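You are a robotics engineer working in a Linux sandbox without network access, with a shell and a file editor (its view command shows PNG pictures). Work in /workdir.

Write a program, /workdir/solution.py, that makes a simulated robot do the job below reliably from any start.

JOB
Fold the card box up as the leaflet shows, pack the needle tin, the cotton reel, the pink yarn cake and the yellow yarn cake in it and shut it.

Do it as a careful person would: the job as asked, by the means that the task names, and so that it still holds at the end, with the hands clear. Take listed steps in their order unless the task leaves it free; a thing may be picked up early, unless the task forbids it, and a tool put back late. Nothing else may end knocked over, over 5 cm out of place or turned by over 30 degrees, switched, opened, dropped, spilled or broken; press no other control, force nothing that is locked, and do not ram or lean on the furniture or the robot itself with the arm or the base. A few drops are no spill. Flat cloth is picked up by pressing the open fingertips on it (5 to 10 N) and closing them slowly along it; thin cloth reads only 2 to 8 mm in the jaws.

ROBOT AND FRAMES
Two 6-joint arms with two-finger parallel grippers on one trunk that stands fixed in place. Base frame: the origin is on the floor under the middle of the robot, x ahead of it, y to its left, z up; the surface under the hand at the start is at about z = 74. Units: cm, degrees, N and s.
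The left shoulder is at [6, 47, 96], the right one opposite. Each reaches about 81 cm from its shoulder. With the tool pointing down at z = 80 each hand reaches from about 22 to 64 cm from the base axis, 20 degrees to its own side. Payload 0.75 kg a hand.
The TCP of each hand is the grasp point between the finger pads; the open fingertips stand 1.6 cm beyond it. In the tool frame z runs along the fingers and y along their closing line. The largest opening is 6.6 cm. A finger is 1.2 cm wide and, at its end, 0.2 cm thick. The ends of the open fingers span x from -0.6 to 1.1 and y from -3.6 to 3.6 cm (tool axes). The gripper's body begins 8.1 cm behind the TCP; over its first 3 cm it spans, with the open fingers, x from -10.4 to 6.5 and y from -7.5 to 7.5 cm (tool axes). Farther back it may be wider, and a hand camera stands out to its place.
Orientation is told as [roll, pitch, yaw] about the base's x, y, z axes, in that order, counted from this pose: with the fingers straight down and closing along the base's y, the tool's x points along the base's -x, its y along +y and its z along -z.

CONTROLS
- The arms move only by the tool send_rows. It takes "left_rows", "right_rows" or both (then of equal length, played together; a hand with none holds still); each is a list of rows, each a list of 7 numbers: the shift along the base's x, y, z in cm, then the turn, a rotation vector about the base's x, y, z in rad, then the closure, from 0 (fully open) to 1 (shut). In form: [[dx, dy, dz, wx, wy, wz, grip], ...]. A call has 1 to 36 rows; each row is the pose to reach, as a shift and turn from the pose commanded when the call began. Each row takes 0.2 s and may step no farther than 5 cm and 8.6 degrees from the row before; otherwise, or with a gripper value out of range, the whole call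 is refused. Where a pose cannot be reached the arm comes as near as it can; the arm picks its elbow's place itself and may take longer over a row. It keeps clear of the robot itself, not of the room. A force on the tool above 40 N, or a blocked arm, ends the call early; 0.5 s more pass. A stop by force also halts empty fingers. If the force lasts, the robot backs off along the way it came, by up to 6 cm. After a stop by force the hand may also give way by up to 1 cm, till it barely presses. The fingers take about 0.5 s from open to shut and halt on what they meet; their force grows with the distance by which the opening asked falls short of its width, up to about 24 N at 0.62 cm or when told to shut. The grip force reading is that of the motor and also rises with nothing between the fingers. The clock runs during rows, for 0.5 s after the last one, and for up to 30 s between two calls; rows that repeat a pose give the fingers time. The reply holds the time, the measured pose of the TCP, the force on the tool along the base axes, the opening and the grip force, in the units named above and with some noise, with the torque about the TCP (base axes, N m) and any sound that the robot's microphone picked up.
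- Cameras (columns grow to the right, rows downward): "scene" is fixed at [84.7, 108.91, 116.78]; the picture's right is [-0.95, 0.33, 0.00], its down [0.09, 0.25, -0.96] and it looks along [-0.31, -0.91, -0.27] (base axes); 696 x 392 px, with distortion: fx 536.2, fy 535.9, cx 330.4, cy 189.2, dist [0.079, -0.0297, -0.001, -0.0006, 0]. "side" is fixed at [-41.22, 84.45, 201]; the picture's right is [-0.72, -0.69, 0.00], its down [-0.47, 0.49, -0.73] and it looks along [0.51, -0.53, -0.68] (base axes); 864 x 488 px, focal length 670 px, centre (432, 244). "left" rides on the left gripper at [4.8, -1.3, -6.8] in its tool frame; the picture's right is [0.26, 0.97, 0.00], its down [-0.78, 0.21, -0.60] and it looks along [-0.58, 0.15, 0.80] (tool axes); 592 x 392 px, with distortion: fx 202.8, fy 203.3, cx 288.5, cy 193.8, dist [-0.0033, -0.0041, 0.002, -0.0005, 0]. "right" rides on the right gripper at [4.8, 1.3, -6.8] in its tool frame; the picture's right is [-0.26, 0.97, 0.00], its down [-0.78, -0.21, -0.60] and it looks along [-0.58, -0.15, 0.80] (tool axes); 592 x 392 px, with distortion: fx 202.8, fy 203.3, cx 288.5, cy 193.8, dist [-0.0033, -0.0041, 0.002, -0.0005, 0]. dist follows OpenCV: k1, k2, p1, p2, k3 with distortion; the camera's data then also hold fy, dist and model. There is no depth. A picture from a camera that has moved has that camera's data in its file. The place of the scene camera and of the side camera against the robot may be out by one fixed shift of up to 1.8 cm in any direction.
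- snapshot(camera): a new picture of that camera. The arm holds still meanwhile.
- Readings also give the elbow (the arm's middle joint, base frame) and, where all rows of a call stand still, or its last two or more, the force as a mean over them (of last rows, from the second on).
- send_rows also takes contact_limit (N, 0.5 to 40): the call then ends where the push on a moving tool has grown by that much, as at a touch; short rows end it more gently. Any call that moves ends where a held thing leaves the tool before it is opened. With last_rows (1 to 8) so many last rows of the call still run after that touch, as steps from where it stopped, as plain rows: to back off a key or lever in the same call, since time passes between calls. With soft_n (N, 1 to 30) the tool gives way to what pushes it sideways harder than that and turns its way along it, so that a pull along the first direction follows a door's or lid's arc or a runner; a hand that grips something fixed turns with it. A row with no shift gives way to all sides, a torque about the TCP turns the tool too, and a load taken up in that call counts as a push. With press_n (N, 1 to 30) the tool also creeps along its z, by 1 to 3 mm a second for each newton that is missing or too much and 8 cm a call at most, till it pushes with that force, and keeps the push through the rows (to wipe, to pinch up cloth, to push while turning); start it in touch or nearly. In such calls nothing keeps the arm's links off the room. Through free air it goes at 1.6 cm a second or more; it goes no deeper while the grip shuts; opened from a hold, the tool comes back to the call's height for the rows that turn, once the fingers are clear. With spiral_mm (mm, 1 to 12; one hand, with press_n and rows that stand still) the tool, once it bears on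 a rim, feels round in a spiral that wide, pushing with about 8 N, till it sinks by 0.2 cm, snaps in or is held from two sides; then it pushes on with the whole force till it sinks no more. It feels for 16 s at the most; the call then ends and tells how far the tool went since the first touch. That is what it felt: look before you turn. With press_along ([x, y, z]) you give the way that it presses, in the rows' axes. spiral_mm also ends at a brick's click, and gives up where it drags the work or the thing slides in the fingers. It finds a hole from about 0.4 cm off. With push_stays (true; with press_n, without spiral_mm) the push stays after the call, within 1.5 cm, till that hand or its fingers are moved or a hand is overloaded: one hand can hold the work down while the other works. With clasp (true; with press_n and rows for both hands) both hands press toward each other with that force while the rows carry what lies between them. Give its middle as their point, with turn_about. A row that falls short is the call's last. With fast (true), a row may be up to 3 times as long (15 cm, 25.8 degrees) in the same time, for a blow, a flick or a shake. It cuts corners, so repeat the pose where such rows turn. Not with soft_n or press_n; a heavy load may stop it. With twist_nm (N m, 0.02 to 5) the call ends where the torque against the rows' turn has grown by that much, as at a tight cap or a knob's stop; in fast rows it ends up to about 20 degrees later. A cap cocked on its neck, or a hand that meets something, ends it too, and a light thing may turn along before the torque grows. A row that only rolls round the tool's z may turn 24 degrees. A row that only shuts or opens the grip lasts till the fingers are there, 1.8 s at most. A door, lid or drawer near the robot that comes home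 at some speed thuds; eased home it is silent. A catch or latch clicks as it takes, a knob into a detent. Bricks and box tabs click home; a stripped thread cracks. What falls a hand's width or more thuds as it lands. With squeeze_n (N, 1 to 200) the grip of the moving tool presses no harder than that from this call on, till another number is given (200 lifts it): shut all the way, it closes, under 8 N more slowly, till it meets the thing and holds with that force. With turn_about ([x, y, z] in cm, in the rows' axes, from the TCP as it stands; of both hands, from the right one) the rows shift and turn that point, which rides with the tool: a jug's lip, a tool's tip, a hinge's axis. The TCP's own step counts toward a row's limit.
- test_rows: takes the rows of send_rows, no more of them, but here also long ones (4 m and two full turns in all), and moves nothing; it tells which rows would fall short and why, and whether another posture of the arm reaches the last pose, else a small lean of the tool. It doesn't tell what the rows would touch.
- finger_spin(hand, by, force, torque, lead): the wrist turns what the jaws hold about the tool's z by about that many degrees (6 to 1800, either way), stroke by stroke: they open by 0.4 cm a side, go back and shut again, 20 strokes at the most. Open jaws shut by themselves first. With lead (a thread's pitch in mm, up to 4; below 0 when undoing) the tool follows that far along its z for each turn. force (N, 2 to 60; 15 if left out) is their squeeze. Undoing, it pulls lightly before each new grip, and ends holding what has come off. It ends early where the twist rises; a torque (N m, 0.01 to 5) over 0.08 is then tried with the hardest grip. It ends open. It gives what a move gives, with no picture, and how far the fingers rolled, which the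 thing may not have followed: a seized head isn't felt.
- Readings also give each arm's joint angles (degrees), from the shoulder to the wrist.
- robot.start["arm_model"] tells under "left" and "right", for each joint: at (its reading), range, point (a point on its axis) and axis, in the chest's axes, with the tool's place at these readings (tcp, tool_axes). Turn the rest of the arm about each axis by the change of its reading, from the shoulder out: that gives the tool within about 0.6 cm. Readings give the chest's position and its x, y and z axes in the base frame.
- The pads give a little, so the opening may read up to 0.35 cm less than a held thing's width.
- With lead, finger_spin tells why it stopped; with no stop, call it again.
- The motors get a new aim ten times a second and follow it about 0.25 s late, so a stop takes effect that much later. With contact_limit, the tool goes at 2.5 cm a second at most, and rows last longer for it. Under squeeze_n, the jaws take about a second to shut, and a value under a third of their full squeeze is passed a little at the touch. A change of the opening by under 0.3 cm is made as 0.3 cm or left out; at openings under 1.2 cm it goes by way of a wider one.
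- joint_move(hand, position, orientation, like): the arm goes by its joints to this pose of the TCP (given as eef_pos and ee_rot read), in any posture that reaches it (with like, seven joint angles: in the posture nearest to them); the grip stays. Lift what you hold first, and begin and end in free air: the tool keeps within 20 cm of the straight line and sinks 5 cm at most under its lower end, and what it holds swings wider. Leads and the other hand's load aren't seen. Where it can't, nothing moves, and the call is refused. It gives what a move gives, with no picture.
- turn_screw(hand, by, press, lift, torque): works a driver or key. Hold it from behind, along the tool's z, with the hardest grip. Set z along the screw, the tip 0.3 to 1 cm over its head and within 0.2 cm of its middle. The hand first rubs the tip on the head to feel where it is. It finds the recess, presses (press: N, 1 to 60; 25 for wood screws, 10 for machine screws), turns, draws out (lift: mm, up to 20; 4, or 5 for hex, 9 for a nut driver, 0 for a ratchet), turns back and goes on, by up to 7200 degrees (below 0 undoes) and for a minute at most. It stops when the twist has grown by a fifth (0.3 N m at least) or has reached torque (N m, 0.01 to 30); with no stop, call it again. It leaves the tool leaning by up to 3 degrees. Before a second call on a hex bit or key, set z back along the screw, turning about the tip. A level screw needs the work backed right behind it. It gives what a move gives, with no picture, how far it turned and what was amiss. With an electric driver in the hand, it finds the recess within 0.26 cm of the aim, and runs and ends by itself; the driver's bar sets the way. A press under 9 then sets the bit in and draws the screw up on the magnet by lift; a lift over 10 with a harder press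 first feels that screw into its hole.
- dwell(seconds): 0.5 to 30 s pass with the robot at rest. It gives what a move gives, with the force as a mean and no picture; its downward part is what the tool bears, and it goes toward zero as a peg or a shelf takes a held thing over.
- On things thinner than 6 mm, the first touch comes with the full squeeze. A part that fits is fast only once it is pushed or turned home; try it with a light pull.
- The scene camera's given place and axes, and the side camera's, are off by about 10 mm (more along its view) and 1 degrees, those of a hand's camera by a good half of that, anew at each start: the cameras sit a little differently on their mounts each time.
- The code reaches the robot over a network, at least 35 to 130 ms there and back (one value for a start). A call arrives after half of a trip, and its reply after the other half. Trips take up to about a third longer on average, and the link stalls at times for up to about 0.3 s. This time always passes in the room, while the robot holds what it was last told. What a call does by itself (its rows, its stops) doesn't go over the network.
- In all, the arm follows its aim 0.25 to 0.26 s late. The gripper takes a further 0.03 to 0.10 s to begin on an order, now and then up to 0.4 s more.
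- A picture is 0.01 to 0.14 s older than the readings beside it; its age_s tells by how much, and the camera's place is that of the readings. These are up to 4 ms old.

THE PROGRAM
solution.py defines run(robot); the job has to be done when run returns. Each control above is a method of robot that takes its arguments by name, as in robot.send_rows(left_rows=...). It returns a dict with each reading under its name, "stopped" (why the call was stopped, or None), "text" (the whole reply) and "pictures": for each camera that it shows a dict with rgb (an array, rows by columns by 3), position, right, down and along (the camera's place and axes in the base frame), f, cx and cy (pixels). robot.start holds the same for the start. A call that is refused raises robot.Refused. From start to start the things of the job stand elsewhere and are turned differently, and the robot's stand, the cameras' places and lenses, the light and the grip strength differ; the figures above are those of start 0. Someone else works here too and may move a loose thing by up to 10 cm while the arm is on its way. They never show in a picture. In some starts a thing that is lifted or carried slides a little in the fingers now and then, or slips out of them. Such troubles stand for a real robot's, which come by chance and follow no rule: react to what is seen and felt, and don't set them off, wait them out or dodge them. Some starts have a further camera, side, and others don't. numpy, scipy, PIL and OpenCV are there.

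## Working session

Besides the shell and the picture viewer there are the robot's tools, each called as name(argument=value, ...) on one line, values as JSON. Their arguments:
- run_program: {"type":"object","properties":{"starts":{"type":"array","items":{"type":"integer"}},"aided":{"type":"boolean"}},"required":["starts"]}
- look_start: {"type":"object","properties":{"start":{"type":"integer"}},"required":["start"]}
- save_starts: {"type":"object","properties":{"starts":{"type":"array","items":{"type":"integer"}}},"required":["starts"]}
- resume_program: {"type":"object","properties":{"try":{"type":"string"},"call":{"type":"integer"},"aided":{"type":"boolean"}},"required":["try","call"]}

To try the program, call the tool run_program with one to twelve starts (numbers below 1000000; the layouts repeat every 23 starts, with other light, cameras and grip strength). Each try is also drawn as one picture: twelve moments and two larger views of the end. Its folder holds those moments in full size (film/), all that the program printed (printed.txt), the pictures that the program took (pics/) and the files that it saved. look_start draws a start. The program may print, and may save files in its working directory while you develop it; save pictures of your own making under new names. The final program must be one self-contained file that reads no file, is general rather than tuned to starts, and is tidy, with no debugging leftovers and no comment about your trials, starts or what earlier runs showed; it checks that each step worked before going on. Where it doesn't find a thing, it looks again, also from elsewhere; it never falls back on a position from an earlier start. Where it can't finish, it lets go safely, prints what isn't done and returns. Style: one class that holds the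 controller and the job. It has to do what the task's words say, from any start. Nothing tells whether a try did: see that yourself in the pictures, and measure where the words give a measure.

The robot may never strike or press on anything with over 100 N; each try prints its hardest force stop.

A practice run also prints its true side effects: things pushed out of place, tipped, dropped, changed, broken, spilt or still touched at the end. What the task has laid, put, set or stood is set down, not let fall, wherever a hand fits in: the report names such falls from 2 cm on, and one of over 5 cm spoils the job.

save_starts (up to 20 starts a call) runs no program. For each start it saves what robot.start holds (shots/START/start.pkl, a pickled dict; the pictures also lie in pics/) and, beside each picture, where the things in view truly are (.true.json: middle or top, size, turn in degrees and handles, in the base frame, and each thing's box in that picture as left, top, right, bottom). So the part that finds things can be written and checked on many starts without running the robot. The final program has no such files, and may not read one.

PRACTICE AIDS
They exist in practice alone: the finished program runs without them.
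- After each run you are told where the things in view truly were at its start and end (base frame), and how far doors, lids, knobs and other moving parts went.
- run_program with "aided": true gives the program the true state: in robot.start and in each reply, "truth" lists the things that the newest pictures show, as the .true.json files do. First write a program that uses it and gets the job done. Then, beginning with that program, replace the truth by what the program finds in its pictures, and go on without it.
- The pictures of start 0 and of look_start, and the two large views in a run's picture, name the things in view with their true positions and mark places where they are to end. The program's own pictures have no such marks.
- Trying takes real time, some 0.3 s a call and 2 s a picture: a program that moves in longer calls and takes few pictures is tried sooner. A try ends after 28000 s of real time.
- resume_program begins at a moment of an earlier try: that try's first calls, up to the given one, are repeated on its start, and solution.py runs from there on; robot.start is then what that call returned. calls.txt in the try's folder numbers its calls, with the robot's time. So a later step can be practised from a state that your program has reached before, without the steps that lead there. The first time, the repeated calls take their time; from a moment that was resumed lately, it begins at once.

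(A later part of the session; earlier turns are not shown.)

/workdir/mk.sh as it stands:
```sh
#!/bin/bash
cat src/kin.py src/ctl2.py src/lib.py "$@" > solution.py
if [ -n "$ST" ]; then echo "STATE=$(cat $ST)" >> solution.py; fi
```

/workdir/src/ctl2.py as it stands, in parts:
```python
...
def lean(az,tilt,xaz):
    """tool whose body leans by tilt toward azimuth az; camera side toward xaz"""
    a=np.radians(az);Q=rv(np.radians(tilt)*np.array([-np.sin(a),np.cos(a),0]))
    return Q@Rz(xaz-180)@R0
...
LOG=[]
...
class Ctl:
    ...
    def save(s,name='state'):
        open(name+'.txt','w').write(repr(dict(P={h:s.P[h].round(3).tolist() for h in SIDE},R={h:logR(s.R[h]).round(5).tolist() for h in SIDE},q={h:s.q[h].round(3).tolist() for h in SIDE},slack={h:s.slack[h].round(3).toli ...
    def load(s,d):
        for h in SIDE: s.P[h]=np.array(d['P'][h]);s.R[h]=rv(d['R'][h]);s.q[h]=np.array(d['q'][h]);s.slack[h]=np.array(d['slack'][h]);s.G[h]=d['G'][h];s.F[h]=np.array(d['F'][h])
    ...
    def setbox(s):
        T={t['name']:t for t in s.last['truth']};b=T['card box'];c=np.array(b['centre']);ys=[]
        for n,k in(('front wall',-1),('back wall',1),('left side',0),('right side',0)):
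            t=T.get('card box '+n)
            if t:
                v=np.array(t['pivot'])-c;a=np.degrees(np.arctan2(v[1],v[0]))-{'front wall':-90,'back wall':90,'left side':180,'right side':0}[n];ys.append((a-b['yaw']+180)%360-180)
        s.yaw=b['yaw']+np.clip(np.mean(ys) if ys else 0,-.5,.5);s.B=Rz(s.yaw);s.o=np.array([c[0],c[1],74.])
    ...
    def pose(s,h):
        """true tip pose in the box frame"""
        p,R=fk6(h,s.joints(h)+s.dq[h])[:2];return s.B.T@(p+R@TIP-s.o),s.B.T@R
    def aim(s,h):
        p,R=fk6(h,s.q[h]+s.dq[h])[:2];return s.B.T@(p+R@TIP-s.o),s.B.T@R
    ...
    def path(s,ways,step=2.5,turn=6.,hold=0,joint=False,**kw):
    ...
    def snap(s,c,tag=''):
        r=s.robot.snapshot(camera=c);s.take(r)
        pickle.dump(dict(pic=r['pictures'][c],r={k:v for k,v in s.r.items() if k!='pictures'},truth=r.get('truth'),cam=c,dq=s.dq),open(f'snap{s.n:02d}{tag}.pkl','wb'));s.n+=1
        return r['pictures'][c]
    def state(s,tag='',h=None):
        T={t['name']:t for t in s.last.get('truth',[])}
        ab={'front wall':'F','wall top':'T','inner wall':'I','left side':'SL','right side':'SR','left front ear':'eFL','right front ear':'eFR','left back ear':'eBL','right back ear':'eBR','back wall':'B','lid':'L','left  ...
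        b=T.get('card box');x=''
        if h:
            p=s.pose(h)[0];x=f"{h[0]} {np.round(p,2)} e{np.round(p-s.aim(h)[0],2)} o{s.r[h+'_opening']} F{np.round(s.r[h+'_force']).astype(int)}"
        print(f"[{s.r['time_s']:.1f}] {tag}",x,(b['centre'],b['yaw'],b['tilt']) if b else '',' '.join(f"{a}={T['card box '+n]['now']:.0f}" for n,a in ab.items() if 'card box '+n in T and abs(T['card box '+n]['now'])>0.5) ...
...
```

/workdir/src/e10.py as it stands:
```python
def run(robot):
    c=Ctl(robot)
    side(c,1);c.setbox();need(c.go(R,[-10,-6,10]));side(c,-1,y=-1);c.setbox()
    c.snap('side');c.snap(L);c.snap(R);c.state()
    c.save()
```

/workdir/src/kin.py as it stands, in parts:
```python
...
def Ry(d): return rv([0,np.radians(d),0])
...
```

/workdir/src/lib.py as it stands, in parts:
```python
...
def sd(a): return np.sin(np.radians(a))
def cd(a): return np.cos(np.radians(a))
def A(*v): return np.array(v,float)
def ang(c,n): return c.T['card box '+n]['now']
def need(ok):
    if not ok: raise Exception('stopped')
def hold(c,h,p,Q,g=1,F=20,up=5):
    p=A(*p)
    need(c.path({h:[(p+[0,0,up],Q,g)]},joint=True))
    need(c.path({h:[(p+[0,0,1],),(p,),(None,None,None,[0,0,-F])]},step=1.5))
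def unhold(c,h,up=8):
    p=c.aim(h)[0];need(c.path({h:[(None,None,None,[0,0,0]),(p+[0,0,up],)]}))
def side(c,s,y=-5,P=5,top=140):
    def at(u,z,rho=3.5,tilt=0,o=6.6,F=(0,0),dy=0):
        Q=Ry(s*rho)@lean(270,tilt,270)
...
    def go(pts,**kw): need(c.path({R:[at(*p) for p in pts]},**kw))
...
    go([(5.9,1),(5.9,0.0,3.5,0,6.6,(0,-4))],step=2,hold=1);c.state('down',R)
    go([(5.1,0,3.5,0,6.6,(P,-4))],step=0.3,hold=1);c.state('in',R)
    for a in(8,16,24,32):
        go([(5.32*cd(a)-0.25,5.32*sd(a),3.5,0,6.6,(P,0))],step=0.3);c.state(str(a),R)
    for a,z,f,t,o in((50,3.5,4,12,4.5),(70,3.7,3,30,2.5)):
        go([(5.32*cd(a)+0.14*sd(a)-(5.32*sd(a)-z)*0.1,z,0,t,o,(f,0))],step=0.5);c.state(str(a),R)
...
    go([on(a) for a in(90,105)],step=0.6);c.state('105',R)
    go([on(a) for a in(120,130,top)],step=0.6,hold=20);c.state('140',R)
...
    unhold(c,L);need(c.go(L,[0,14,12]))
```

```bash
cd /workdir; python3 - <<'E'
s=open('src/lib.py').read();s=s[:s.index('def side')]
s+='''def side(c,s,y=-5,P=4,top=140):
    name='right side' if s>0 else 'left side'
    def at(u,z,rho=3.5,tilt=0,o=6.6,F=(0,0),dy=0):
        Q=Ry(s*rho)@lean(270,tilt,270)
        return (A(s*(8.15+u),y+dy,z+0.48*sd(tilt))-A(s*cd(rho),0,-sd(rho))*o/2,Q,1-o/6.6,A(-s*F[0],0,F[1]))
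    def go(pts,back=0,**kw): need(c.path({R:[at(*p) for p in pts],L:[(None,None,None,[s*back,0,-20])]*len(pts)},**kw))
    need(c.path({R:[at(5.9,8)],L:[([-s*3.5,y+1,8],lean(90,38,90),1)]},joint=True))
    hold(c,L,[-s*3.5,y+1,0.45],None,up=3)
    go([(5.9,1),(5.9,0.0,3.5,0,6.6,(0,-4))],step=2,hold=1);c.state('down',R)
    go([(5.1,0,3.5,0,6.6,(P,-4))],3,step=0.3,hold=1);c.state('in',R)
    go([(5.32*cd(a)-0.22,5.32*sd(a),3.5,0,6.6,(P,0)) for a in(10,21)],3,step=0.3,hold=6);c.state('21',R)
    go([(6.0,2,3.5,0,6.6),(6,0.3)],step=1);c.state('out',R);c.state('',L)
    a0=ang(c,name)
    hp=c.B@c.aim(L)[0]+c.o;c.setbox()
    go([(5.1,0.3,3.5,0,6.6,(P,0))],2,step=0.4)
    for a in(20,35):
        go([(5.32*cd(a)-0.2,0.3+5.32*(sd(a)-sd(a0))*0.9,3.5,0,6.6,(P,0))],2,step=0.5);c.state(str(a),R)
    for a,z,f,t,o in((50,3.2,4,12,4.5),(70,3.6,3,30,2.5)):
        go([(5.32*cd(a)+0.14*sd(a)-(5.32*sd(a)-z)*0.1,z,0,t,o,(f,0))],step=0.5);c.state(str(a),R)
    def on(a): return (4*cd(a)+0.14*sd(a),0.14+4*sd(a)-0.14*cd(a),0,30,2.5,(2.5*sd(a),2.5*cd(a)),-1.5)
    go([on(a) for a in(90,105)],step=0.6);c.state('105',R)
    go([on(a) for a in(120,130,top)],step=0.6,hold=20);c.state('140',R)
    go([on(a)[:5]+((0,0),-1.5) for a in(120,100)]+[(1.3,4.3,0,30,2.5),(1.5,8,0,30,2.5)],step=1);c.state('off',R)
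    unhold(c,L);need(c.go(L,[0,14,12]))
'''
open('src/lib.py','w').write(s)
E
./mk.sh src/e10.py
```

```text
(no output)
```

run_program(starts=[5], aided=true)

```text
start 5: the program ran to its end; ended at 74 s after 38 calls; force stops 0; side effects: none; picture: runs/033_start5/film.png
truly, at the start (base frame, cm): card box middle [39.2, -5.4, 74.1], turned 1.0 degrees; needle tin middle [43.2, -33.1, 74.9], turned -23.0 degrees; card box inside top [39.2, -5.3, 74.3], turned 1.0 degrees; cotton reel middle [59.0, -24.3, 75.1], turned -43.0 degrees; pink yarn cake middle [40.4, 35.3, 75.2], turned -104.0 degrees; yellow yarn cake middle [54.2, 32.4, 75.2], turned 89.0 degrees; card box front wall middle [39.4, -16.8, 74.1], turned to -0.0 degrees (shut 90.0, open 0.0); card box wall top middle [39.4, -19.8, 74.1], turned to -0.0 degrees (shut 90.0, open 0.0); card box inner wall middle [39.5, -22.7, 74.1], turned to -0.0 degrees (shut 90.0, open 0.0); card box left front ear middle [28.6, -16.9, 74.1], turned to -0.0 degrees (shut 90.0, open 0.0); card box right front ear middle [50.2, -16.5, 74.1], turned to -0.0 degrees (shut 90.0, open 0.0); card box left side middle [28.4, -5.6, 74.1], turned to -0.0 degrees (shut 90.0, open 0.0); card box right side middle [50.0, -5.3, 74.1], turned to -0.0 degrees (shut 90.0, open 0.0); card box left lid wing middle [29.1, 16.9, 74.1], turned to 0.0 degrees (shut 90.0, open 0.0); card box lid middle [38.9, 16.7, 74.1], turned to 0.0 degrees (shut 90.0, open 0.0); card box left back ear middle [28.2, 5.6, 74.1], turned to 0.0 degrees (shut 90.0, open 0.0)
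truly, at the end (base frame, cm): card box middle [39.3, -5.8, 74.1], turned 1.0 degrees; needle tin middle [43.2, -33.1, 74.9], turned -23.0 degrees; card box inside top [39.3, -5.6, 74.3], turned 1.0 degrees; cotton reel middle [59.0, -24.3, 75.1], turned -43.0 degrees; pink yarn cake middle [40.4, 35.3, 75.2], turned -104.0 degrees; yellow yarn cake middle [54.2, 32.4, 75.2], turned 89.0 degrees; card box left side middle [28.4, -5.9, 74.2], turned to 1.2 degrees (shut 90.0, open 0.0); card box back wall middle [39.1, 5.6, 74.1], turned to 0.0 degrees (shut 90.0, open 0.0); card box right back ear middle [47.9, 5.6, 76.7], turned to -0.1 degrees (shut 90.0, open 0.0); card box left front ear middle [28.6, -17.2, 74.2], turned to 0.0 degrees (shut 90.0, open 0.0); card box lid middle [39.0, 16.4, 74.1], turned to -0.0 degrees (shut 90.0, open 0.0); card box left back ear middle [28.3, 5.4, 74.2], turned to 0.0 degrees (shut 90.0, open 0.0); card box front wall middle [39.4, -17.1, 74.2], turned to 0.1 degrees (shut 90.0, open 0.0); card box right lid wing middle [48.7, 16.8, 74.2], turned to 0.0 degrees (shut 90.0, open 0.0); card box left lid wing middle [29.2, 16.6, 74.2], turned to 0.0 degrees (shut 90.0, open 0.0); card box wall top middle [39.4, -20.1, 74.2], turned to -0.0 degrees (shut 90.0, open 0.0)
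truly, parts that move: card box front wall turns from 90 (shut) to 0 (open) degrees: -0 at the start, -0 to 0.1 on the way, 0.1 at the end; card box wall top turns from 90 (shut) to 0 (open) degrees: -0 at the start, -0 to -0 on the way, -0 at the end; card box inner wall turns from 90 (shut) to 0 (open) degrees: -0 at the start, -0 to -0 on the way, -0 at the end; card box left front ear turns from 90 (shut) to 0 (open) degrees: -0 at the start, -0 to -0 on the way, 0 at the end; card box right front ear turns from 90 (shut) to 0 (open) degrees: -0 at the start, -0.1 to -0 on the way, -0.1 at the end; card box left side turns from 90 (shut) to 0 (open) degrees: -0 at the start, -0 to 14.7 on the way, 1.2 at the end; card box right side turns from 90 (shut) to 0 (open) degrees: -0 at the start, -0 to 134.1 on the way, 76.3 at the end; card box left lid wing turns from 90 (shut) to 0 (open) degrees: 0 at the start, 0 to 0 on the way, 0 at the end
.12 -4.64  0.33] e[0.16 0.36 0.12] o6.59 F[23 10 -3] ([39.2, -5.5, 74.1], 1.0, 0) 
[15.0] 21 r [ 9.75 -4.68  2.33] e[0.15 0.32 0.22] o6.59 F[23 10 -6] ([39.2, -5.5, 74.1], 1.0, 0) SR=22
[16.4] out r [10.85 -5.08  0.35] e[-0.01 -0.08 -0.15] o6.59 F[-11  -8   4] ([39.2, -5.5, 74.1], 1.0, 0) SR=5
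[16.4]  l [-3.58 -4.15  0.69] e[-0.08 -0.15  0.24] o0.0 F[-4  4 18] ([39.2, -5.5, 74.1], 1.0, 0) SR=5
[18.7] 20 r [ 9.65 -4.46  1.96] e[-0.01  0.54  0.26] o6.59 F[22 11 -6] ([39.1, -5.5, 74.1], 1.0, 0) SR=23
[19.9] 35 r [ 9.09 -4.43  3.04] e[0.07 0.57 0.23] o6.59 F[23  8 -5] ([39.1, -5.5, 74.1], 1.0, 0) SR=36
[21.0] 50 r [ 9.2  -4.37  3.69] e[-0.14  0.63  0.39] o4.61 F[17  9 -5] ([39.1, -5.5, 74.1], 1.0, 0) SR=51
[22.4] 70 r [ 8.75 -4.32  4.42] e[0.03 0.68 0.58] o2.53 F[14  9 -4] ([39.1, -5.5, 74.1], 1.0, 0) SR=70
[24.1] 105 r [ 5.98 -5.86  4.62] e[-0.02  0.64  0.34] o2.53 F[12  5 -4] ([39.1, -5.5, 74.1], 0.0, 0) SR=103
[29.9] 140 r [ 3.9  -5.88  3.59] e[-0.02  0.62  0.53] o2.52 F[ 9  6 -2] ([39.1, -5.5, 74.1], 0.0, 0) SR=134
[32.7] off r [ 8.53 -4.8   8.39] e[0.13 0.2  0.15] o2.46 F[ 1  0 -6] ([39.1, -5.5, 74.1], 0.0, 0) SR=76
[46.9] down r [-10.74  -0.96   0.29] e[0.01 0.04 0.09] o6.57 F[2 0 9] ([39.1, -5.6, 74.1], 1.0, 0) SR=76
[48.3] in r [-10.05  -0.95   0.32] e[-0.09  0.05  0.12] o6.59 F[-17 -11  10] ([39.1, -5.6, 74.1], 1.0, 0) SR=76
[51.6] 21 r [-9.89 -0.97  1.68] e[-0.29  0.03 -0.43] o6.59 F[-10   2  -9] ([39.2, -5.7, 74.1], 1.0, 0) SL=15 SR=76
[53.0] out r [-10.95  -1.05   0.43] e[-0.09 -0.05 -0.07] o6.57 F[-1 -5  3] ([39.2, -5.7, 74.1], 1.0, 0) SR=76
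[53.0]  l [ 3.49 -0.14  0.69] e[-0.01 -0.14  0.24] o0.0 F[-6  4 19] ([39.2, -5.7, 74.1], 1.0, 0) SR=76
[55.6] 20 r [-6.95 -2.02  2.41] e[ 2.7  -1.02  0.27] o6.57 F[ 0  1 -6] ([39.2, -5.7, 74.1], 1.0, 0) SL=1 SR=76
[56.8] 35 r [-6.52 -1.9   3.44] e[ 2.49 -0.9   0.19] o6.57 F[ 0  1 -7] ([39.2, -5.7, 74.1], 1.0, 0) SL=1 SR=76
[58.0] 50 r [-6.99 -1.86  3.55] e[ 2.35 -0.86  0.25] o4.47 F[ 6  8 -5] ([39.2, -5.7, 74.1], 1.0, 0) SL=1 SR=76
[59.3] 70 r [-6.84 -1.53  4.02] e[ 1.87 -0.53  0.18] o2.48 F[ 6  8 -5] ([39.2, -5.7, 74.1], 1.0, 0) SL=1 SR=76
[61.1] 105 r [-4.67 -2.97  4.46] e[ 1.33 -0.47  0.18] o2.48 F[-7 -5  2] ([39.2, -5.7, 74.1], 1.0, 0) SL=1 SR=76
[66.8] 140 r [-3.03 -2.8   3.07] e[ 0.9  -0.3   0.01] o2.48 F[-5 -4  3] ([39.2, -5.7, 74.1], 1.0, 0) SL=1 SR=76
[69.6] off r [-8.32 -0.74  8.34] e[0.08 0.26 0.1 ] o2.48 F[ 0 -1 -6] ([39.2, -5.7, 74.1], 1.0, 0) SL=1 SR=76
[73.5]   ([39.3, -5.8, 74.1], 1.0, 0) SL=1
```

```bash
cd /workdir; python3 - <<'E'
s=open('src/lib.py').read();s=s[:s.index('def side')]
s+='''def side(c,s,y=-5,P=4,top=148):
    def at(u,z,rho=3.5,tilt=0,o=6.6,F=(0,0),dy=0):
        Q=Ry(s*rho)@lean(270,tilt,270)
        return (A(s*(8.15+u),y+dy,z+0.48*sd(tilt))-A(s*cd(rho),0,-sd(rho))*o/2,Q,1-o/6.6,A(-s*F[0],0,F[1]))
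    def go(pts,back=0,**kw): need(c.path({R:[at(*p) for p in pts],L:[(None,None,None,[s*back,0,-20])]*len(pts)},**kw))
    need(c.path({R:[at(5.9,8)],L:[([-s*3.5,y+1,8],lean(90,38,90),1)]},joint=True))
    need(c.path({R:[at(5.9,1),at(5.9,0.3),at(5.9,0.3)],L:[([-s*3.5,y+1,1.5],),([-s*3.5,y+1,0.5],),(None,None,None,[0,0,-20])]},step=2))
    for k in range(5):
        go([(5.9,0.0,3.5,0,6.6,(0,-4))],step=1,hold=1)
        go([(5.1,0,3.5,0,6.6,(P,-4))]+[(5.32*cd(a)-0.22,5.32*sd(a)-(0.55 if k and a>15 else 0),3.5,0,6.6,(P,0)) for a in((10,20,29) if k==0 else (8,20,35,45))],3,step=0.33,hold=3);c.state(f'lift{k}',R)
        if k and s*(c.pose(R)[0]-c.aim(R)[0])[0]>-1.1: break
        go([(6.2,3.2,3.5,0,6.6),(6,0.8)],step=1.5);c.state('out')
    go([(5.32*cd(a)+0.14*sd(a)-(5.32*sd(a)-z)*0.1,z,0,t,o,(f,0)) for a,z,f,t,o in((55,3.3,4,12,4.5),(72,3.5,3,30,2.5))],step=0.6)
    def on(a): return (4*cd(a)+0.14*sd(a),0.14+4*sd(a)-0.14*cd(a),0,30,2.5,(2.5*sd(a),2.5*cd(a)),-1.5)
    go([on(a) for a in(90,105,120,135,top)],step=0.7,hold=22);c.state('140',R)
    go([on(a)[:5]+((0,0),-1.5) for a in(120,100)]+[(1.3,4.3,0,30,2.5),(1.5,8,0,30,2.5)],step=1.2);c.state('off',R)
    unhold(c,L)
def ear(c,h,s,top=132,r=4.5,z=1.6,tilt=28):
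    k=-1 if h==R else 1;Q=lean(90*k,tilt,90*k)
    def at(b,w=0.6,zz=z,F=0):
        n=A(s*cd(b),k*sd(b),0)
        return (A(s*8.3,k*8.31,zz)+r*A(-s*sd(b),k*cd(b),0)+w*n,Q,1,-F*n)
    need(c.path({h:[at(0,3.2,7.5)]},joint=True))
    need(c.path({h:[at(0,3.2)]+[at(b,F=1) for b in(10,30,50,70,90)]},step=1.2));c.state('90',h)
    need(c.path({h:[at(b,F=1) for b in(110,120,top)]},step=1,hold=22));c.state('top',h)
    need(c.path({h:[at(b) for b in(110,90,70)]+[at(60,zz=7.5)]},step=1.5));c.state('off',h)
'''
open('src/lib.py','w').write(s)
E
cat > src/e10.py <<'E'
def run(robot):
    c=Ctl(robot)
    side(c,1);c.setbox();need(c.go(L,[0,14,12]));need(c.go(R,[-10,-6,10]));side(c,-1,y=-1);c.setbox()
    c.save('s1');print('calls',len(LOG))
    hold(c,L,[0,5,0.5],lean(90,38,90))
    ear(c,R,-1);ear(c,R,1);unhold(c,L);c.setbox()
    need(c.go(L,[0,14,10]))
    hold(c,R,[0,-3,0.5],lean(270,38,270),up=8)
    ear(c,L,-1);ear(c,L,1);unhold(c,R)
    c.snap('side');c.snap(L);c.snap(R);c.state()
    c.save()
E
./mk.sh src/e10.py
```

```text
(no output)
```

run_program(starts=[5], aided=true)

```text
start 5: the program ran to its end; ended at 144 s after 50 calls; force stops 0; side effects: pack is still touched; pack left dust is still touched; pack left side is still touched; pack left front ear is still touched; picture: runs/034_start5/film.png
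truly, at the start (base frame, cm): card box middle [39.2, -5.4, 74.1], turned 1.0 degrees; needle tin middle [43.2, -33.1, 74.9], turned -23.0 degrees; card box inside top [39.2, -5.3, 74.3], turned 1.0 degrees; cotton reel middle [59.0, -24.3, 75.1], turned -43.0 degrees; pink yarn cake middle [40.4, 35.3, 75.2], turned -104.0 degrees; yellow yarn cake middle [54.2, 32.4, 75.2], turned 89.0 degrees; card box front wall middle [39.4, -16.8, 74.1], turned to -0.0 degrees (shut 90.0, open 0.0); card box wall top middle [39.4, -19.8, 74.1], turned to -0.0 degrees (shut 90.0, open 0.0); card box inner wall middle [39.5, -22.7, 74.1], turned to -0.0 degrees (shut 90.0, open 0.0); card box left front ear middle [28.6, -16.9, 74.1], turned to -0.0 degrees (shut 90.0, open 0.0); card box right front ear middle [50.2, -16.5, 74.1], turned to -0.0 degrees (shut 90.0, open 0.0); card box left side middle [28.4, -5.6, 74.1], turned to -0.0 degrees (shut 90.0, open 0.0); card box right side middle [50.0, -5.3, 74.1], turned to -0.0 degrees (shut 90.0, open 0.0); card box left lid wing middle [29.1, 16.9, 74.1], turned to 0.0 degrees (shut 90.0, open 0.0); card box lid middle [38.9, 16.7, 74.1], turned to 0.0 degrees (shut 90.0, open 0.0); card box left back ear middle [28.2, 5.6, 74.1], turned to 0.0 degrees (shut 90.0, open 0.0)
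truly, at the end (base frame, cm): card box middle [44.4, 2.7, 81.1], turned 56.0 degrees; needle tin middle [43.2, -33.1, 74.9], turned -23.0 degrees; card box inside top [44.3, 2.8, 81.3], turned 56.0 degrees; pink yarn cake middle [40.4, 35.3, 75.2], turned -104.0 degrees; yellow yarn cake middle [54.2, 32.4, 75.2], turned 89.0 degrees; card box left front ear middle [49.8, -9.7, 83.3], turned to 1.5 degrees (shut 90.0, open 0.0); card box back wall middle [35.2, 9.1, 81.2], turned to -16.0 degrees (shut 90.0, open 0.0); card box left side middle [40.5, -3.3, 84.2], turned to 106.3 degrees (shut 90.0, open 0.0); card box front wall middle [53.7, -3.7, 80.3], turned to 0.8 degrees (shut 90.0, open 0.0); card box left back ear middle [31.3, 3.0, 85.0], turned to -1.5 degrees (shut 90.0, open 0.0); card box wall top middle [56.2, -5.4, 80.1], turned to 1.2 degrees (shut 90.0, open 0.0); card box right side middle [49.9, 10.4, 82.9], turned to 65.1 degrees (shut 90.0, open 0.0); card box right back ear middle [40.7, 16.8, 83.7], turned to -0.0 degrees (shut 90.0, open 0.0); card box inner wall middle [58.6, -7.0, 80.1], turned to 1.3 degrees (shut 90.0, open 0.0); card box right front ear middle [59.1, 4.0, 82.0], turned to -0.7 degrees (shut 90.0, open 0.0); card box lid middle [26.5, 14.7, 78.1], turned to -6.9 degrees (shut 90.0, open 0.0)
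truly, parts that move: card box front wall turns from 90 (shut) to 0 (open) degrees: -0 at the start, -6.6 to 1 on the way, 0.8 at the end; card box wall top turns from 90 (shut) to 0 (open) degrees: -0 at the start, -0 to 4.4 on the way, 1.2 at the end; card box inner wall turns from 90 (shut) to 0 (open) degrees: -0 at the start, -0 to 1.3 on the way, 1.3 at the end; card box left front ear turns from 90 (shut) to 0 (open) degrees: -0 at the start, -40.1 to 19.4 on the way, 1.5 at the end; card box right front ear turns from 90 (shut) to 0 (open) degrees: -0 at the start, -5.7 to -0 on the way, -0.7 at the end; card box left side turns from 90 (shut) to 0 (open) degrees: -0 at the start, -0 to 142.6 on the way, 106.3 at the end; card box right side turns from 90 (shut) to 0 (open) degrees: -0 at the start, -0 to 137.4 on the way, 65.1 at the end; card box left lid wing turns from 90 (shut) to 0 (open) degrees: 0 at the start, 0 to 0.5 on the way, 0.5 at the end
, 0.0, 0) SR=79 eFR=-1 eBR=-1
[47.3] lift0 r [-9.65 -0.94  2.47] e[-0.36  0.06 -0.31] o6.59 F[-11   1  -7] ([39.1, -5.7, 74.1], 0.0, 0) SL=24 SR=79 eFR=-1 eBR=-1
[48.7] out  ([39.1, -5.7, 74.1], 0.0, 0) SL=6 SR=79 eFR=-1 eBR=-1
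[54.0] lift1 r [-8.54 -1.02  3.55] e[-0.14 -0.02  0.14] o6.59 F[-12  -4  -1] ([39.1, -5.7, 74.1], 0.0, 0) SL=45 SR=79 eFR=-1 eBR=-1
[63.2] 140 r [-3.79 -2.21  2.87] e[-0.2   0.29  0.26] o2.6 F[-10  -6  10] ([39.2, -5.7, 74.1], 0.0, 0) SL=143 SR=79 eFL=-17 eFR=-1 eBL=-17 eBR=-1
[65.7] off r [-8.24 -0.8   8.36] e[0.16 0.2  0.12] o2.51 F[ 0  0 -7] ([39.2, -5.7, 74.1], 0.0, 0) SL=82 SR=79 eFL=-4 eFR=-1 eBL=-4 eBR=-1
calls 24
[77.1] 90 r [-4.45 -9.17  1.26] e[-0.65 -0.26 -0.34] o0.0 F[-13 -15   7] ([41.4, -4.7, 74.3], 8.0, 1) F=-5 T=3 SL=108 SR=78 eFL=19 eBL=-4 eBR=-1 B=1
[82.9] top r [-3.98 -7.11  1.11] e[ 0.58 -1.37 -0.49] o0.0 F[ -8 -18   8] ([42.2, -4.0, 74.4], 7.0, 2) F=-7 T=4 I=1 SL=113 SR=78 eFL=19 eBL=-4 eBR=-1 B=2
[85.5] off r [ -5.42 -10.87   5.87] e[-0.72  0.21 -1.63] o0.0 F[ 13  17 -30] ([40.0, -7.5, 76.8], 10.0, 14) F=-2 T=1 I=1 SL=100 SR=70 eFL=8 eBL=-4 B=4 L=6
[91.4] 90 r [  6.13 -11.91   1.42] e[ 2.33 -3.   -0.18] o0.0 F[ -6 -20   4] ([45.5, -6.5, 74.5], 43.0, 2) F=1 T=1 I=1 SL=138 SR=70 eFL=-25 eBL=-7 B=2
[97.2] top r [  8.32 -10.51   1.15] e[ 3.77 -4.76 -0.45] o0.0 F[ -4 -24   3] ([46.6, -5.2, 74.4], 48.0, 1) F=1 T=1 I=1 SL=139 SR=70 eFL=-40 eBL=-10 B=2
[99.7] off r [  4.73 -11.9    6.02] e[ 0.03 -0.82 -1.48] o0.0 F[  4   0 -18] ([45.1, -6.8, 77.4], 39.0, 15) F=1 T=1 I=1 SL=133 SR=69 eFL=-19 eBL=-5 B=4 L=11
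[118.6] 90 l [-4.76  8.73  1.96] e[-0.96 -0.18  0.36] o0.0 F[-8  8  5] ([44.2, 2.8, 74.2], 59.0, 0) T=1 I=1 SL=110 SR=69 eFL=-1 eFR=-1 eBL=-2
[124.3] top l [-5.22  5.66  1.67] e[-0.66 -0.08  0.07] o0.0 F[-3  7  3] ([44.2, 2.7, 74.2], 60.0, 0) T=1 I=1 SL=110 SR=69 eFL=-1 eFR=-1 eBL=-2
[126.9] off l [-4.7  11.06  7.52] e[ 0.01 -0.02  0.02] o0.0 F[  5 -10  -6] ([44.2, 2.7, 74.2], 59.0, 0) T=1 I=1 SL=110 eFR=-1 eBL=-2
[133.0] 90 l [3.94 8.75 1.72] e[ 0.14 -0.16  0.12] o0.0 F[-6  8  4] ([44.2, 2.7, 74.2], 60.0, 0) T=1 I=1 SL=110 SR=65 eFL=-1 eFR=-1 eBL=-2
[138.8] top l [5.34 5.44 1.75] e[ 0.78 -0.31  0.15] o0.0 F[-2  2  2] ([44.2, 2.7, 74.2], 60.0, 0) T=1 I=1 SL=110 SR=65 eFL=-1 eFR=-1 eBL=-2
[141.3] off l [ 4.62 11.1   7.51] e[-0.08  0.02  0.01] o0.0 F[ 5 -9 -4] ([44.2, 2.7, 74.2], 60.0, 0) T=1 I=1 SL=110 SR=65 eFL=-1 eFR=-1 eBL=-2
[143.7]   ([44.4, 2.7, 81.1], 56.0, 6) F=1 T=1 I=1 SL=106 SR=65 eFL=2 eFR=-1 eBL=-2 B=-16
```

```bash
cd /workdir; grep -n "" runs/034_start5/calls.txt | sed -n 20,30p; python3 - <<'E'
s=open('src/lib.py').read();s=s[:s.index('def ear')]
s+='''def ear(c,h,s,top=145,r=4.3,z=3.0):
    k=-1 if h==R else 1
    def at(b,zz=z,o=0,dx=0):
        return (A(s*(8.15+dx),k*8.31,zz)+r*A(-s*sd(b),k*cd(b),0),lean(0,0,90*k*s+k*s*b),1-o/6.6)
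    need(c.path({h:[at(0,7.5,3.5,0.7)]},joint=True))
    need(c.path({h:[at(0,z,3.5,0.7),at(0,z,1.5,0.3),at(0)]},step=1.5,hold=2));c.state('grip',h)
    need(c.path({h:[at(b) for b in np.arange(7.25,top+1,7.25)]},turn=7.5,hold=20));c.state('top',h)
    need(c.path({h:[at(b) for b in np.arange(top-7.25,82,-7.25)]+[at(84,o=2.4),at(84,o=2.4),at(84,7.5,2.4)]},step=1.5,turn=7.5));c.state('off',h)
'''
open('src/lib.py','w').write(s)
E
cat > src/e12.py <<'E'
def run(robot):
    c=Ctl(robot);c.load(STATE)
    hold(c,L,[0,5,0.5],lean(90,38,90))
    ear(c,R,-1);ear(c,R,1)
    need(c.go(R,[0,-16,12]))
    need(c.path({L:[(None,None,None,[0,0,-8]),([-1,8.5,0.5],None,None,[0,3,-8])]},step=0.7))
    unhold(c,L);c.state('drag');need(c.go(L,[0,14,10]));c.setbox()
    hold(c,R,[0,-3,0.5],lean(270,38,270),up=10)
    ear(c,L,-1);ear(c,L,1);unhold(c,R)
    c.snap('side');c.snap(L);c.snap(R);c.state()
    c.save()
E
ST=runs/034_start5/s1.txt ./mk.sh src/e12.py
```

```text
20:20 54.0 s send_rows
21:21 55.8 s send_rows
22:22 63.2 s send_rows
23:23 65.7 s send_rows
24:24 67.9 s send_rows
25:25 69.5 s send_rows
26:26 71.6 s send_rows
27:27 73.4 s send_rows
28:28 77.1 s send_rows
29:29 82.9 s send_rows
30:30 85.5 s send_rows
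```

resume_program(try="034_start5", call=24, aided=true)

```text
start 5: the program ran to its end; ended at 181 s after 34 calls; force stops 0; side effects: none; picture: runs/035_start5/film.png
truly, at the start (base frame, cm): card box middle [39.2, -5.4, 74.1], turned 1.0 degrees; needle tin middle [43.2, -33.1, 74.9], turned -23.0 degrees; card box inside top [39.2, -5.3, 74.3], turned 1.0 degrees; cotton reel middle [59.0, -24.3, 75.1], turned -43.0 degrees; pink yarn cake middle [40.4, 35.3, 75.2], turned -104.0 degrees; yellow yarn cake middle [54.2, 32.4, 75.2], turned 89.0 degrees; card box front wall middle [39.4, -16.8, 74.1], turned to -0.0 degrees (shut 90.0, open 0.0); card box wall top middle [39.4, -19.8, 74.1], turned to -0.0 degrees (shut 90.0, open 0.0); card box inner wall middle [39.5, -22.7, 74.1], turned to -0.0 degrees (shut 90.0, open 0.0); card box left front ear middle [28.6, -16.9, 74.1], turned to -0.0 degrees (shut 90.0, open 0.0); card box right front ear middle [50.2, -16.5, 74.1], turned to -0.0 degrees (shut 90.0, open 0.0); card box left side middle [28.4, -5.6, 74.1], turned to -0.0 degrees (shut 90.0, open 0.0); card box right side middle [50.0, -5.3, 74.1], turned to -0.0 degrees (shut 90.0, open 0.0); card box left lid wing middle [29.1, 16.9, 74.1], turned to 0.0 degrees (shut 90.0, open 0.0); card box lid middle [38.9, 16.7, 74.1], turned to 0.0 degrees (shut 90.0, open 0.0); card box left back ear middle [28.2, 5.6, 74.1], turned to 0.0 degrees (shut 90.0, open 0.0)
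truly, at the end (base frame, cm): card box middle [40.4, -2.3, 74.2], turned -5.0 degrees; needle tin middle [43.2, -33.1, 74.9], turned -23.0 degrees; card box inside top [40.4, -2.1, 74.3], turned -5.0 degrees; cotton reel middle [59.0, -24.3, 75.1], turned -43.0 degrees; pink yarn cake middle [40.4, 35.3, 75.2], turned -104.0 degrees; yellow yarn cake middle [54.2, 32.4, 75.2], turned 89.0 degrees; card box back wall middle [41.4, 9.0, 74.1], turned to -0.0 degrees (shut 90.0, open 0.0); card box right back ear middle [50.1, 8.2, 76.7], turned to -0.7 degrees (shut 90.0, open 0.0); card box left back ear middle [35.5, 7.3, 77.2], turned to 73.3 degrees (shut 90.0, open 0.0); card box left front ear middle [34.0, -10.8, 77.2], turned to 76.1 degrees (shut 90.0, open 0.0); card box right front ear middle [45.5, -11.5, 77.3], turned to 81.4 degrees (shut 90.0, open 0.0); card box left side middle [31.9, -1.6, 76.8], turned to 82.0 degrees (shut 90.0, open 0.0); card box right side middle [49.1, -3.0, 76.8], turned to 78.3 degrees (shut 90.0, open 0.0); card box front wall middle [39.5, -13.6, 74.2], turned to 0.0 degrees (shut 90.0, open 0.0); card box wall top middle [39.2, -16.6, 74.2], turned to 0.0 degrees (shut 90.0, open 0.0); card box lid middle [42.3, 19.7, 74.1], turned to 0.0 degrees (shut 90.0, open 0.0)
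truly, parts that move: card box front wall turns from 90 (shut) to 0 (open) degrees: -0 at the start, -0 to 0.2 on the way, 0 at the end; card box wall top turns from 90 (shut) to 0 (open) degrees: -0 at the start, -0 to -0 on the way, 0 at the end; card box inner wall turns from 90 (shut) to 0 (open) degrees: -0 at the start, -0 to -0 on the way, -0 at the end; card box left front ear turns from 90 (shut) to 0 (open) degrees: -0 at the start, -17.3 to 132.3 on the way, 76.1 at the end; card box right front ear turns from 90 (shut) to 0 (open) degrees: -0 at the start, -5.7 to 145.5 on the way, 81.4 at the end; card box left side turns from 90 (shut) to 0 (open) degrees: -0 at the start, -0 to 142.6 on the way, 82 at the end; card box right side turns from 90 (shut) to 0 (open) degrees: -0 at the start, -0 to 137.4 on the way, 78.3 at the end; card box left lid wing turns from 90 (shut) to 0 (open) degrees: 0 at the start, 0 to 0 on the way, 0 at the end
[84.4] grip r [ -7.93 -12.41   3.37] e[0.22 0.2  0.37] o0.18 F[-8 -8 11] ([39.3, -5.8, 74.1], 0.0, 0) SL=90 SR=78 eFL=1 eBL=-4 eBR=-1
[93.5] top r [-4.04 -5.75  3.25] e[ 1.64 -0.97  0.25] o0.21 F[ -3 -11   5] ([39.7, -5.8, 74.1], 4.0, 0) SL=93 SR=78 eFL=132 eFR=-1 eBL=-4 eBR=-1
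[96.7] off r [-3.55 -8.89  7.5 ] e[ 0.32 -0.13 -0.  ] o2.39 F[ 0  0 -5] ([39.7, -5.8, 74.1], 4.0, 0) SL=82 SR=78 eFL=76 eFR=-1 eBL=-4 eBR=-1
[104.2] grip r [  9.01 -12.59   3.59] e[0.86 0.02 0.59] o0.2 F[13  7  0] ([39.7, -5.8, 74.1], 3.0, 0) SL=82 SR=92 eFL=76 eFR=4 eBL=-4 eBR=-1
[113.4] top r [ 5.99 -3.95  3.58] e[0.31 0.83 0.58] o0.2 F[-6 -5  3] ([39.7, -5.9, 74.1], 3.0, 0) SL=82 SR=91 eFL=76 eFR=146 eBL=-4 eBR=-1
[116.5] off r [ 4.1  -8.75  7.55] e[0.23 0.01 0.05] o2.38 F[ 0  0 -6] ([39.7, -5.9, 74.1], 3.0, 0) SL=82 SR=79 eFL=76 eFR=84 eBL=-4 eBR=-1
[122.4] drag  ([39.3, -2.5, 74.1], 3.0, 0) SL=81 SR=78 eFL=76 eFR=84 eBL=-4 eBR=-1
[146.2] grip l [-8.1  12.43  3.25] e[ 0.05 -0.18  0.25] o0.18 F[-8  9  6] ([39.3, -2.5, 74.1], 3.0, 0) SL=90 SR=78 eFL=76 eFR=83 eBL=1
[155.3] top l [-2.8   6.48  3.17] e[2.89 1.69 0.17] o0.21 F[-2 16  5] ([40.5, -2.7, 74.1], -5.0, 0) SL=92 SR=78 eFL=76 eFR=83 eBL=127 eBR=-1
[158.5] off l [-3.68  8.79  7.45] e[ 0.2   0.03 -0.05] o2.39 F[ 0  0 -5] ([40.4, -2.6, 74.1], -5.0, 0) SL=82 SR=78 eFL=76 eFR=83 eBL=73 eBR=-1
[166.5] grip l [ 8.17 12.6   2.96] e[ 0.02 -0.01 -0.04] o0.0 F[ 14 -10  -4] ([40.4, -2.6, 74.1], -5.0, 0) SL=82 SR=78 eFL=76 eFR=83 eBR=-1
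[175.7] top l [5.69 4.61 3.05] e[ 0.01 -0.18  0.05] o0.0 F[-12  12   2] ([40.4, -2.6, 74.1], -5.0, 0) SL=82 SR=78 eFL=76 eFR=83 eBL=73 eBR=-1
[178.8] off l [3.89 8.72 7.43] e[ 0.02 -0.04 -0.07] o2.39 F[ 0 -1 -5] ([40.4, -2.6, 74.1], -5.0, 0) SL=82 SR=78 eFL=76 eFR=83 eBL=73 eBR=-1
[181.0]   ([40.4, -2.3, 74.2], -5.0, 0) SL=82 SR=78 eFL=76 eFR=81 eBL=73 eBR=-1
```

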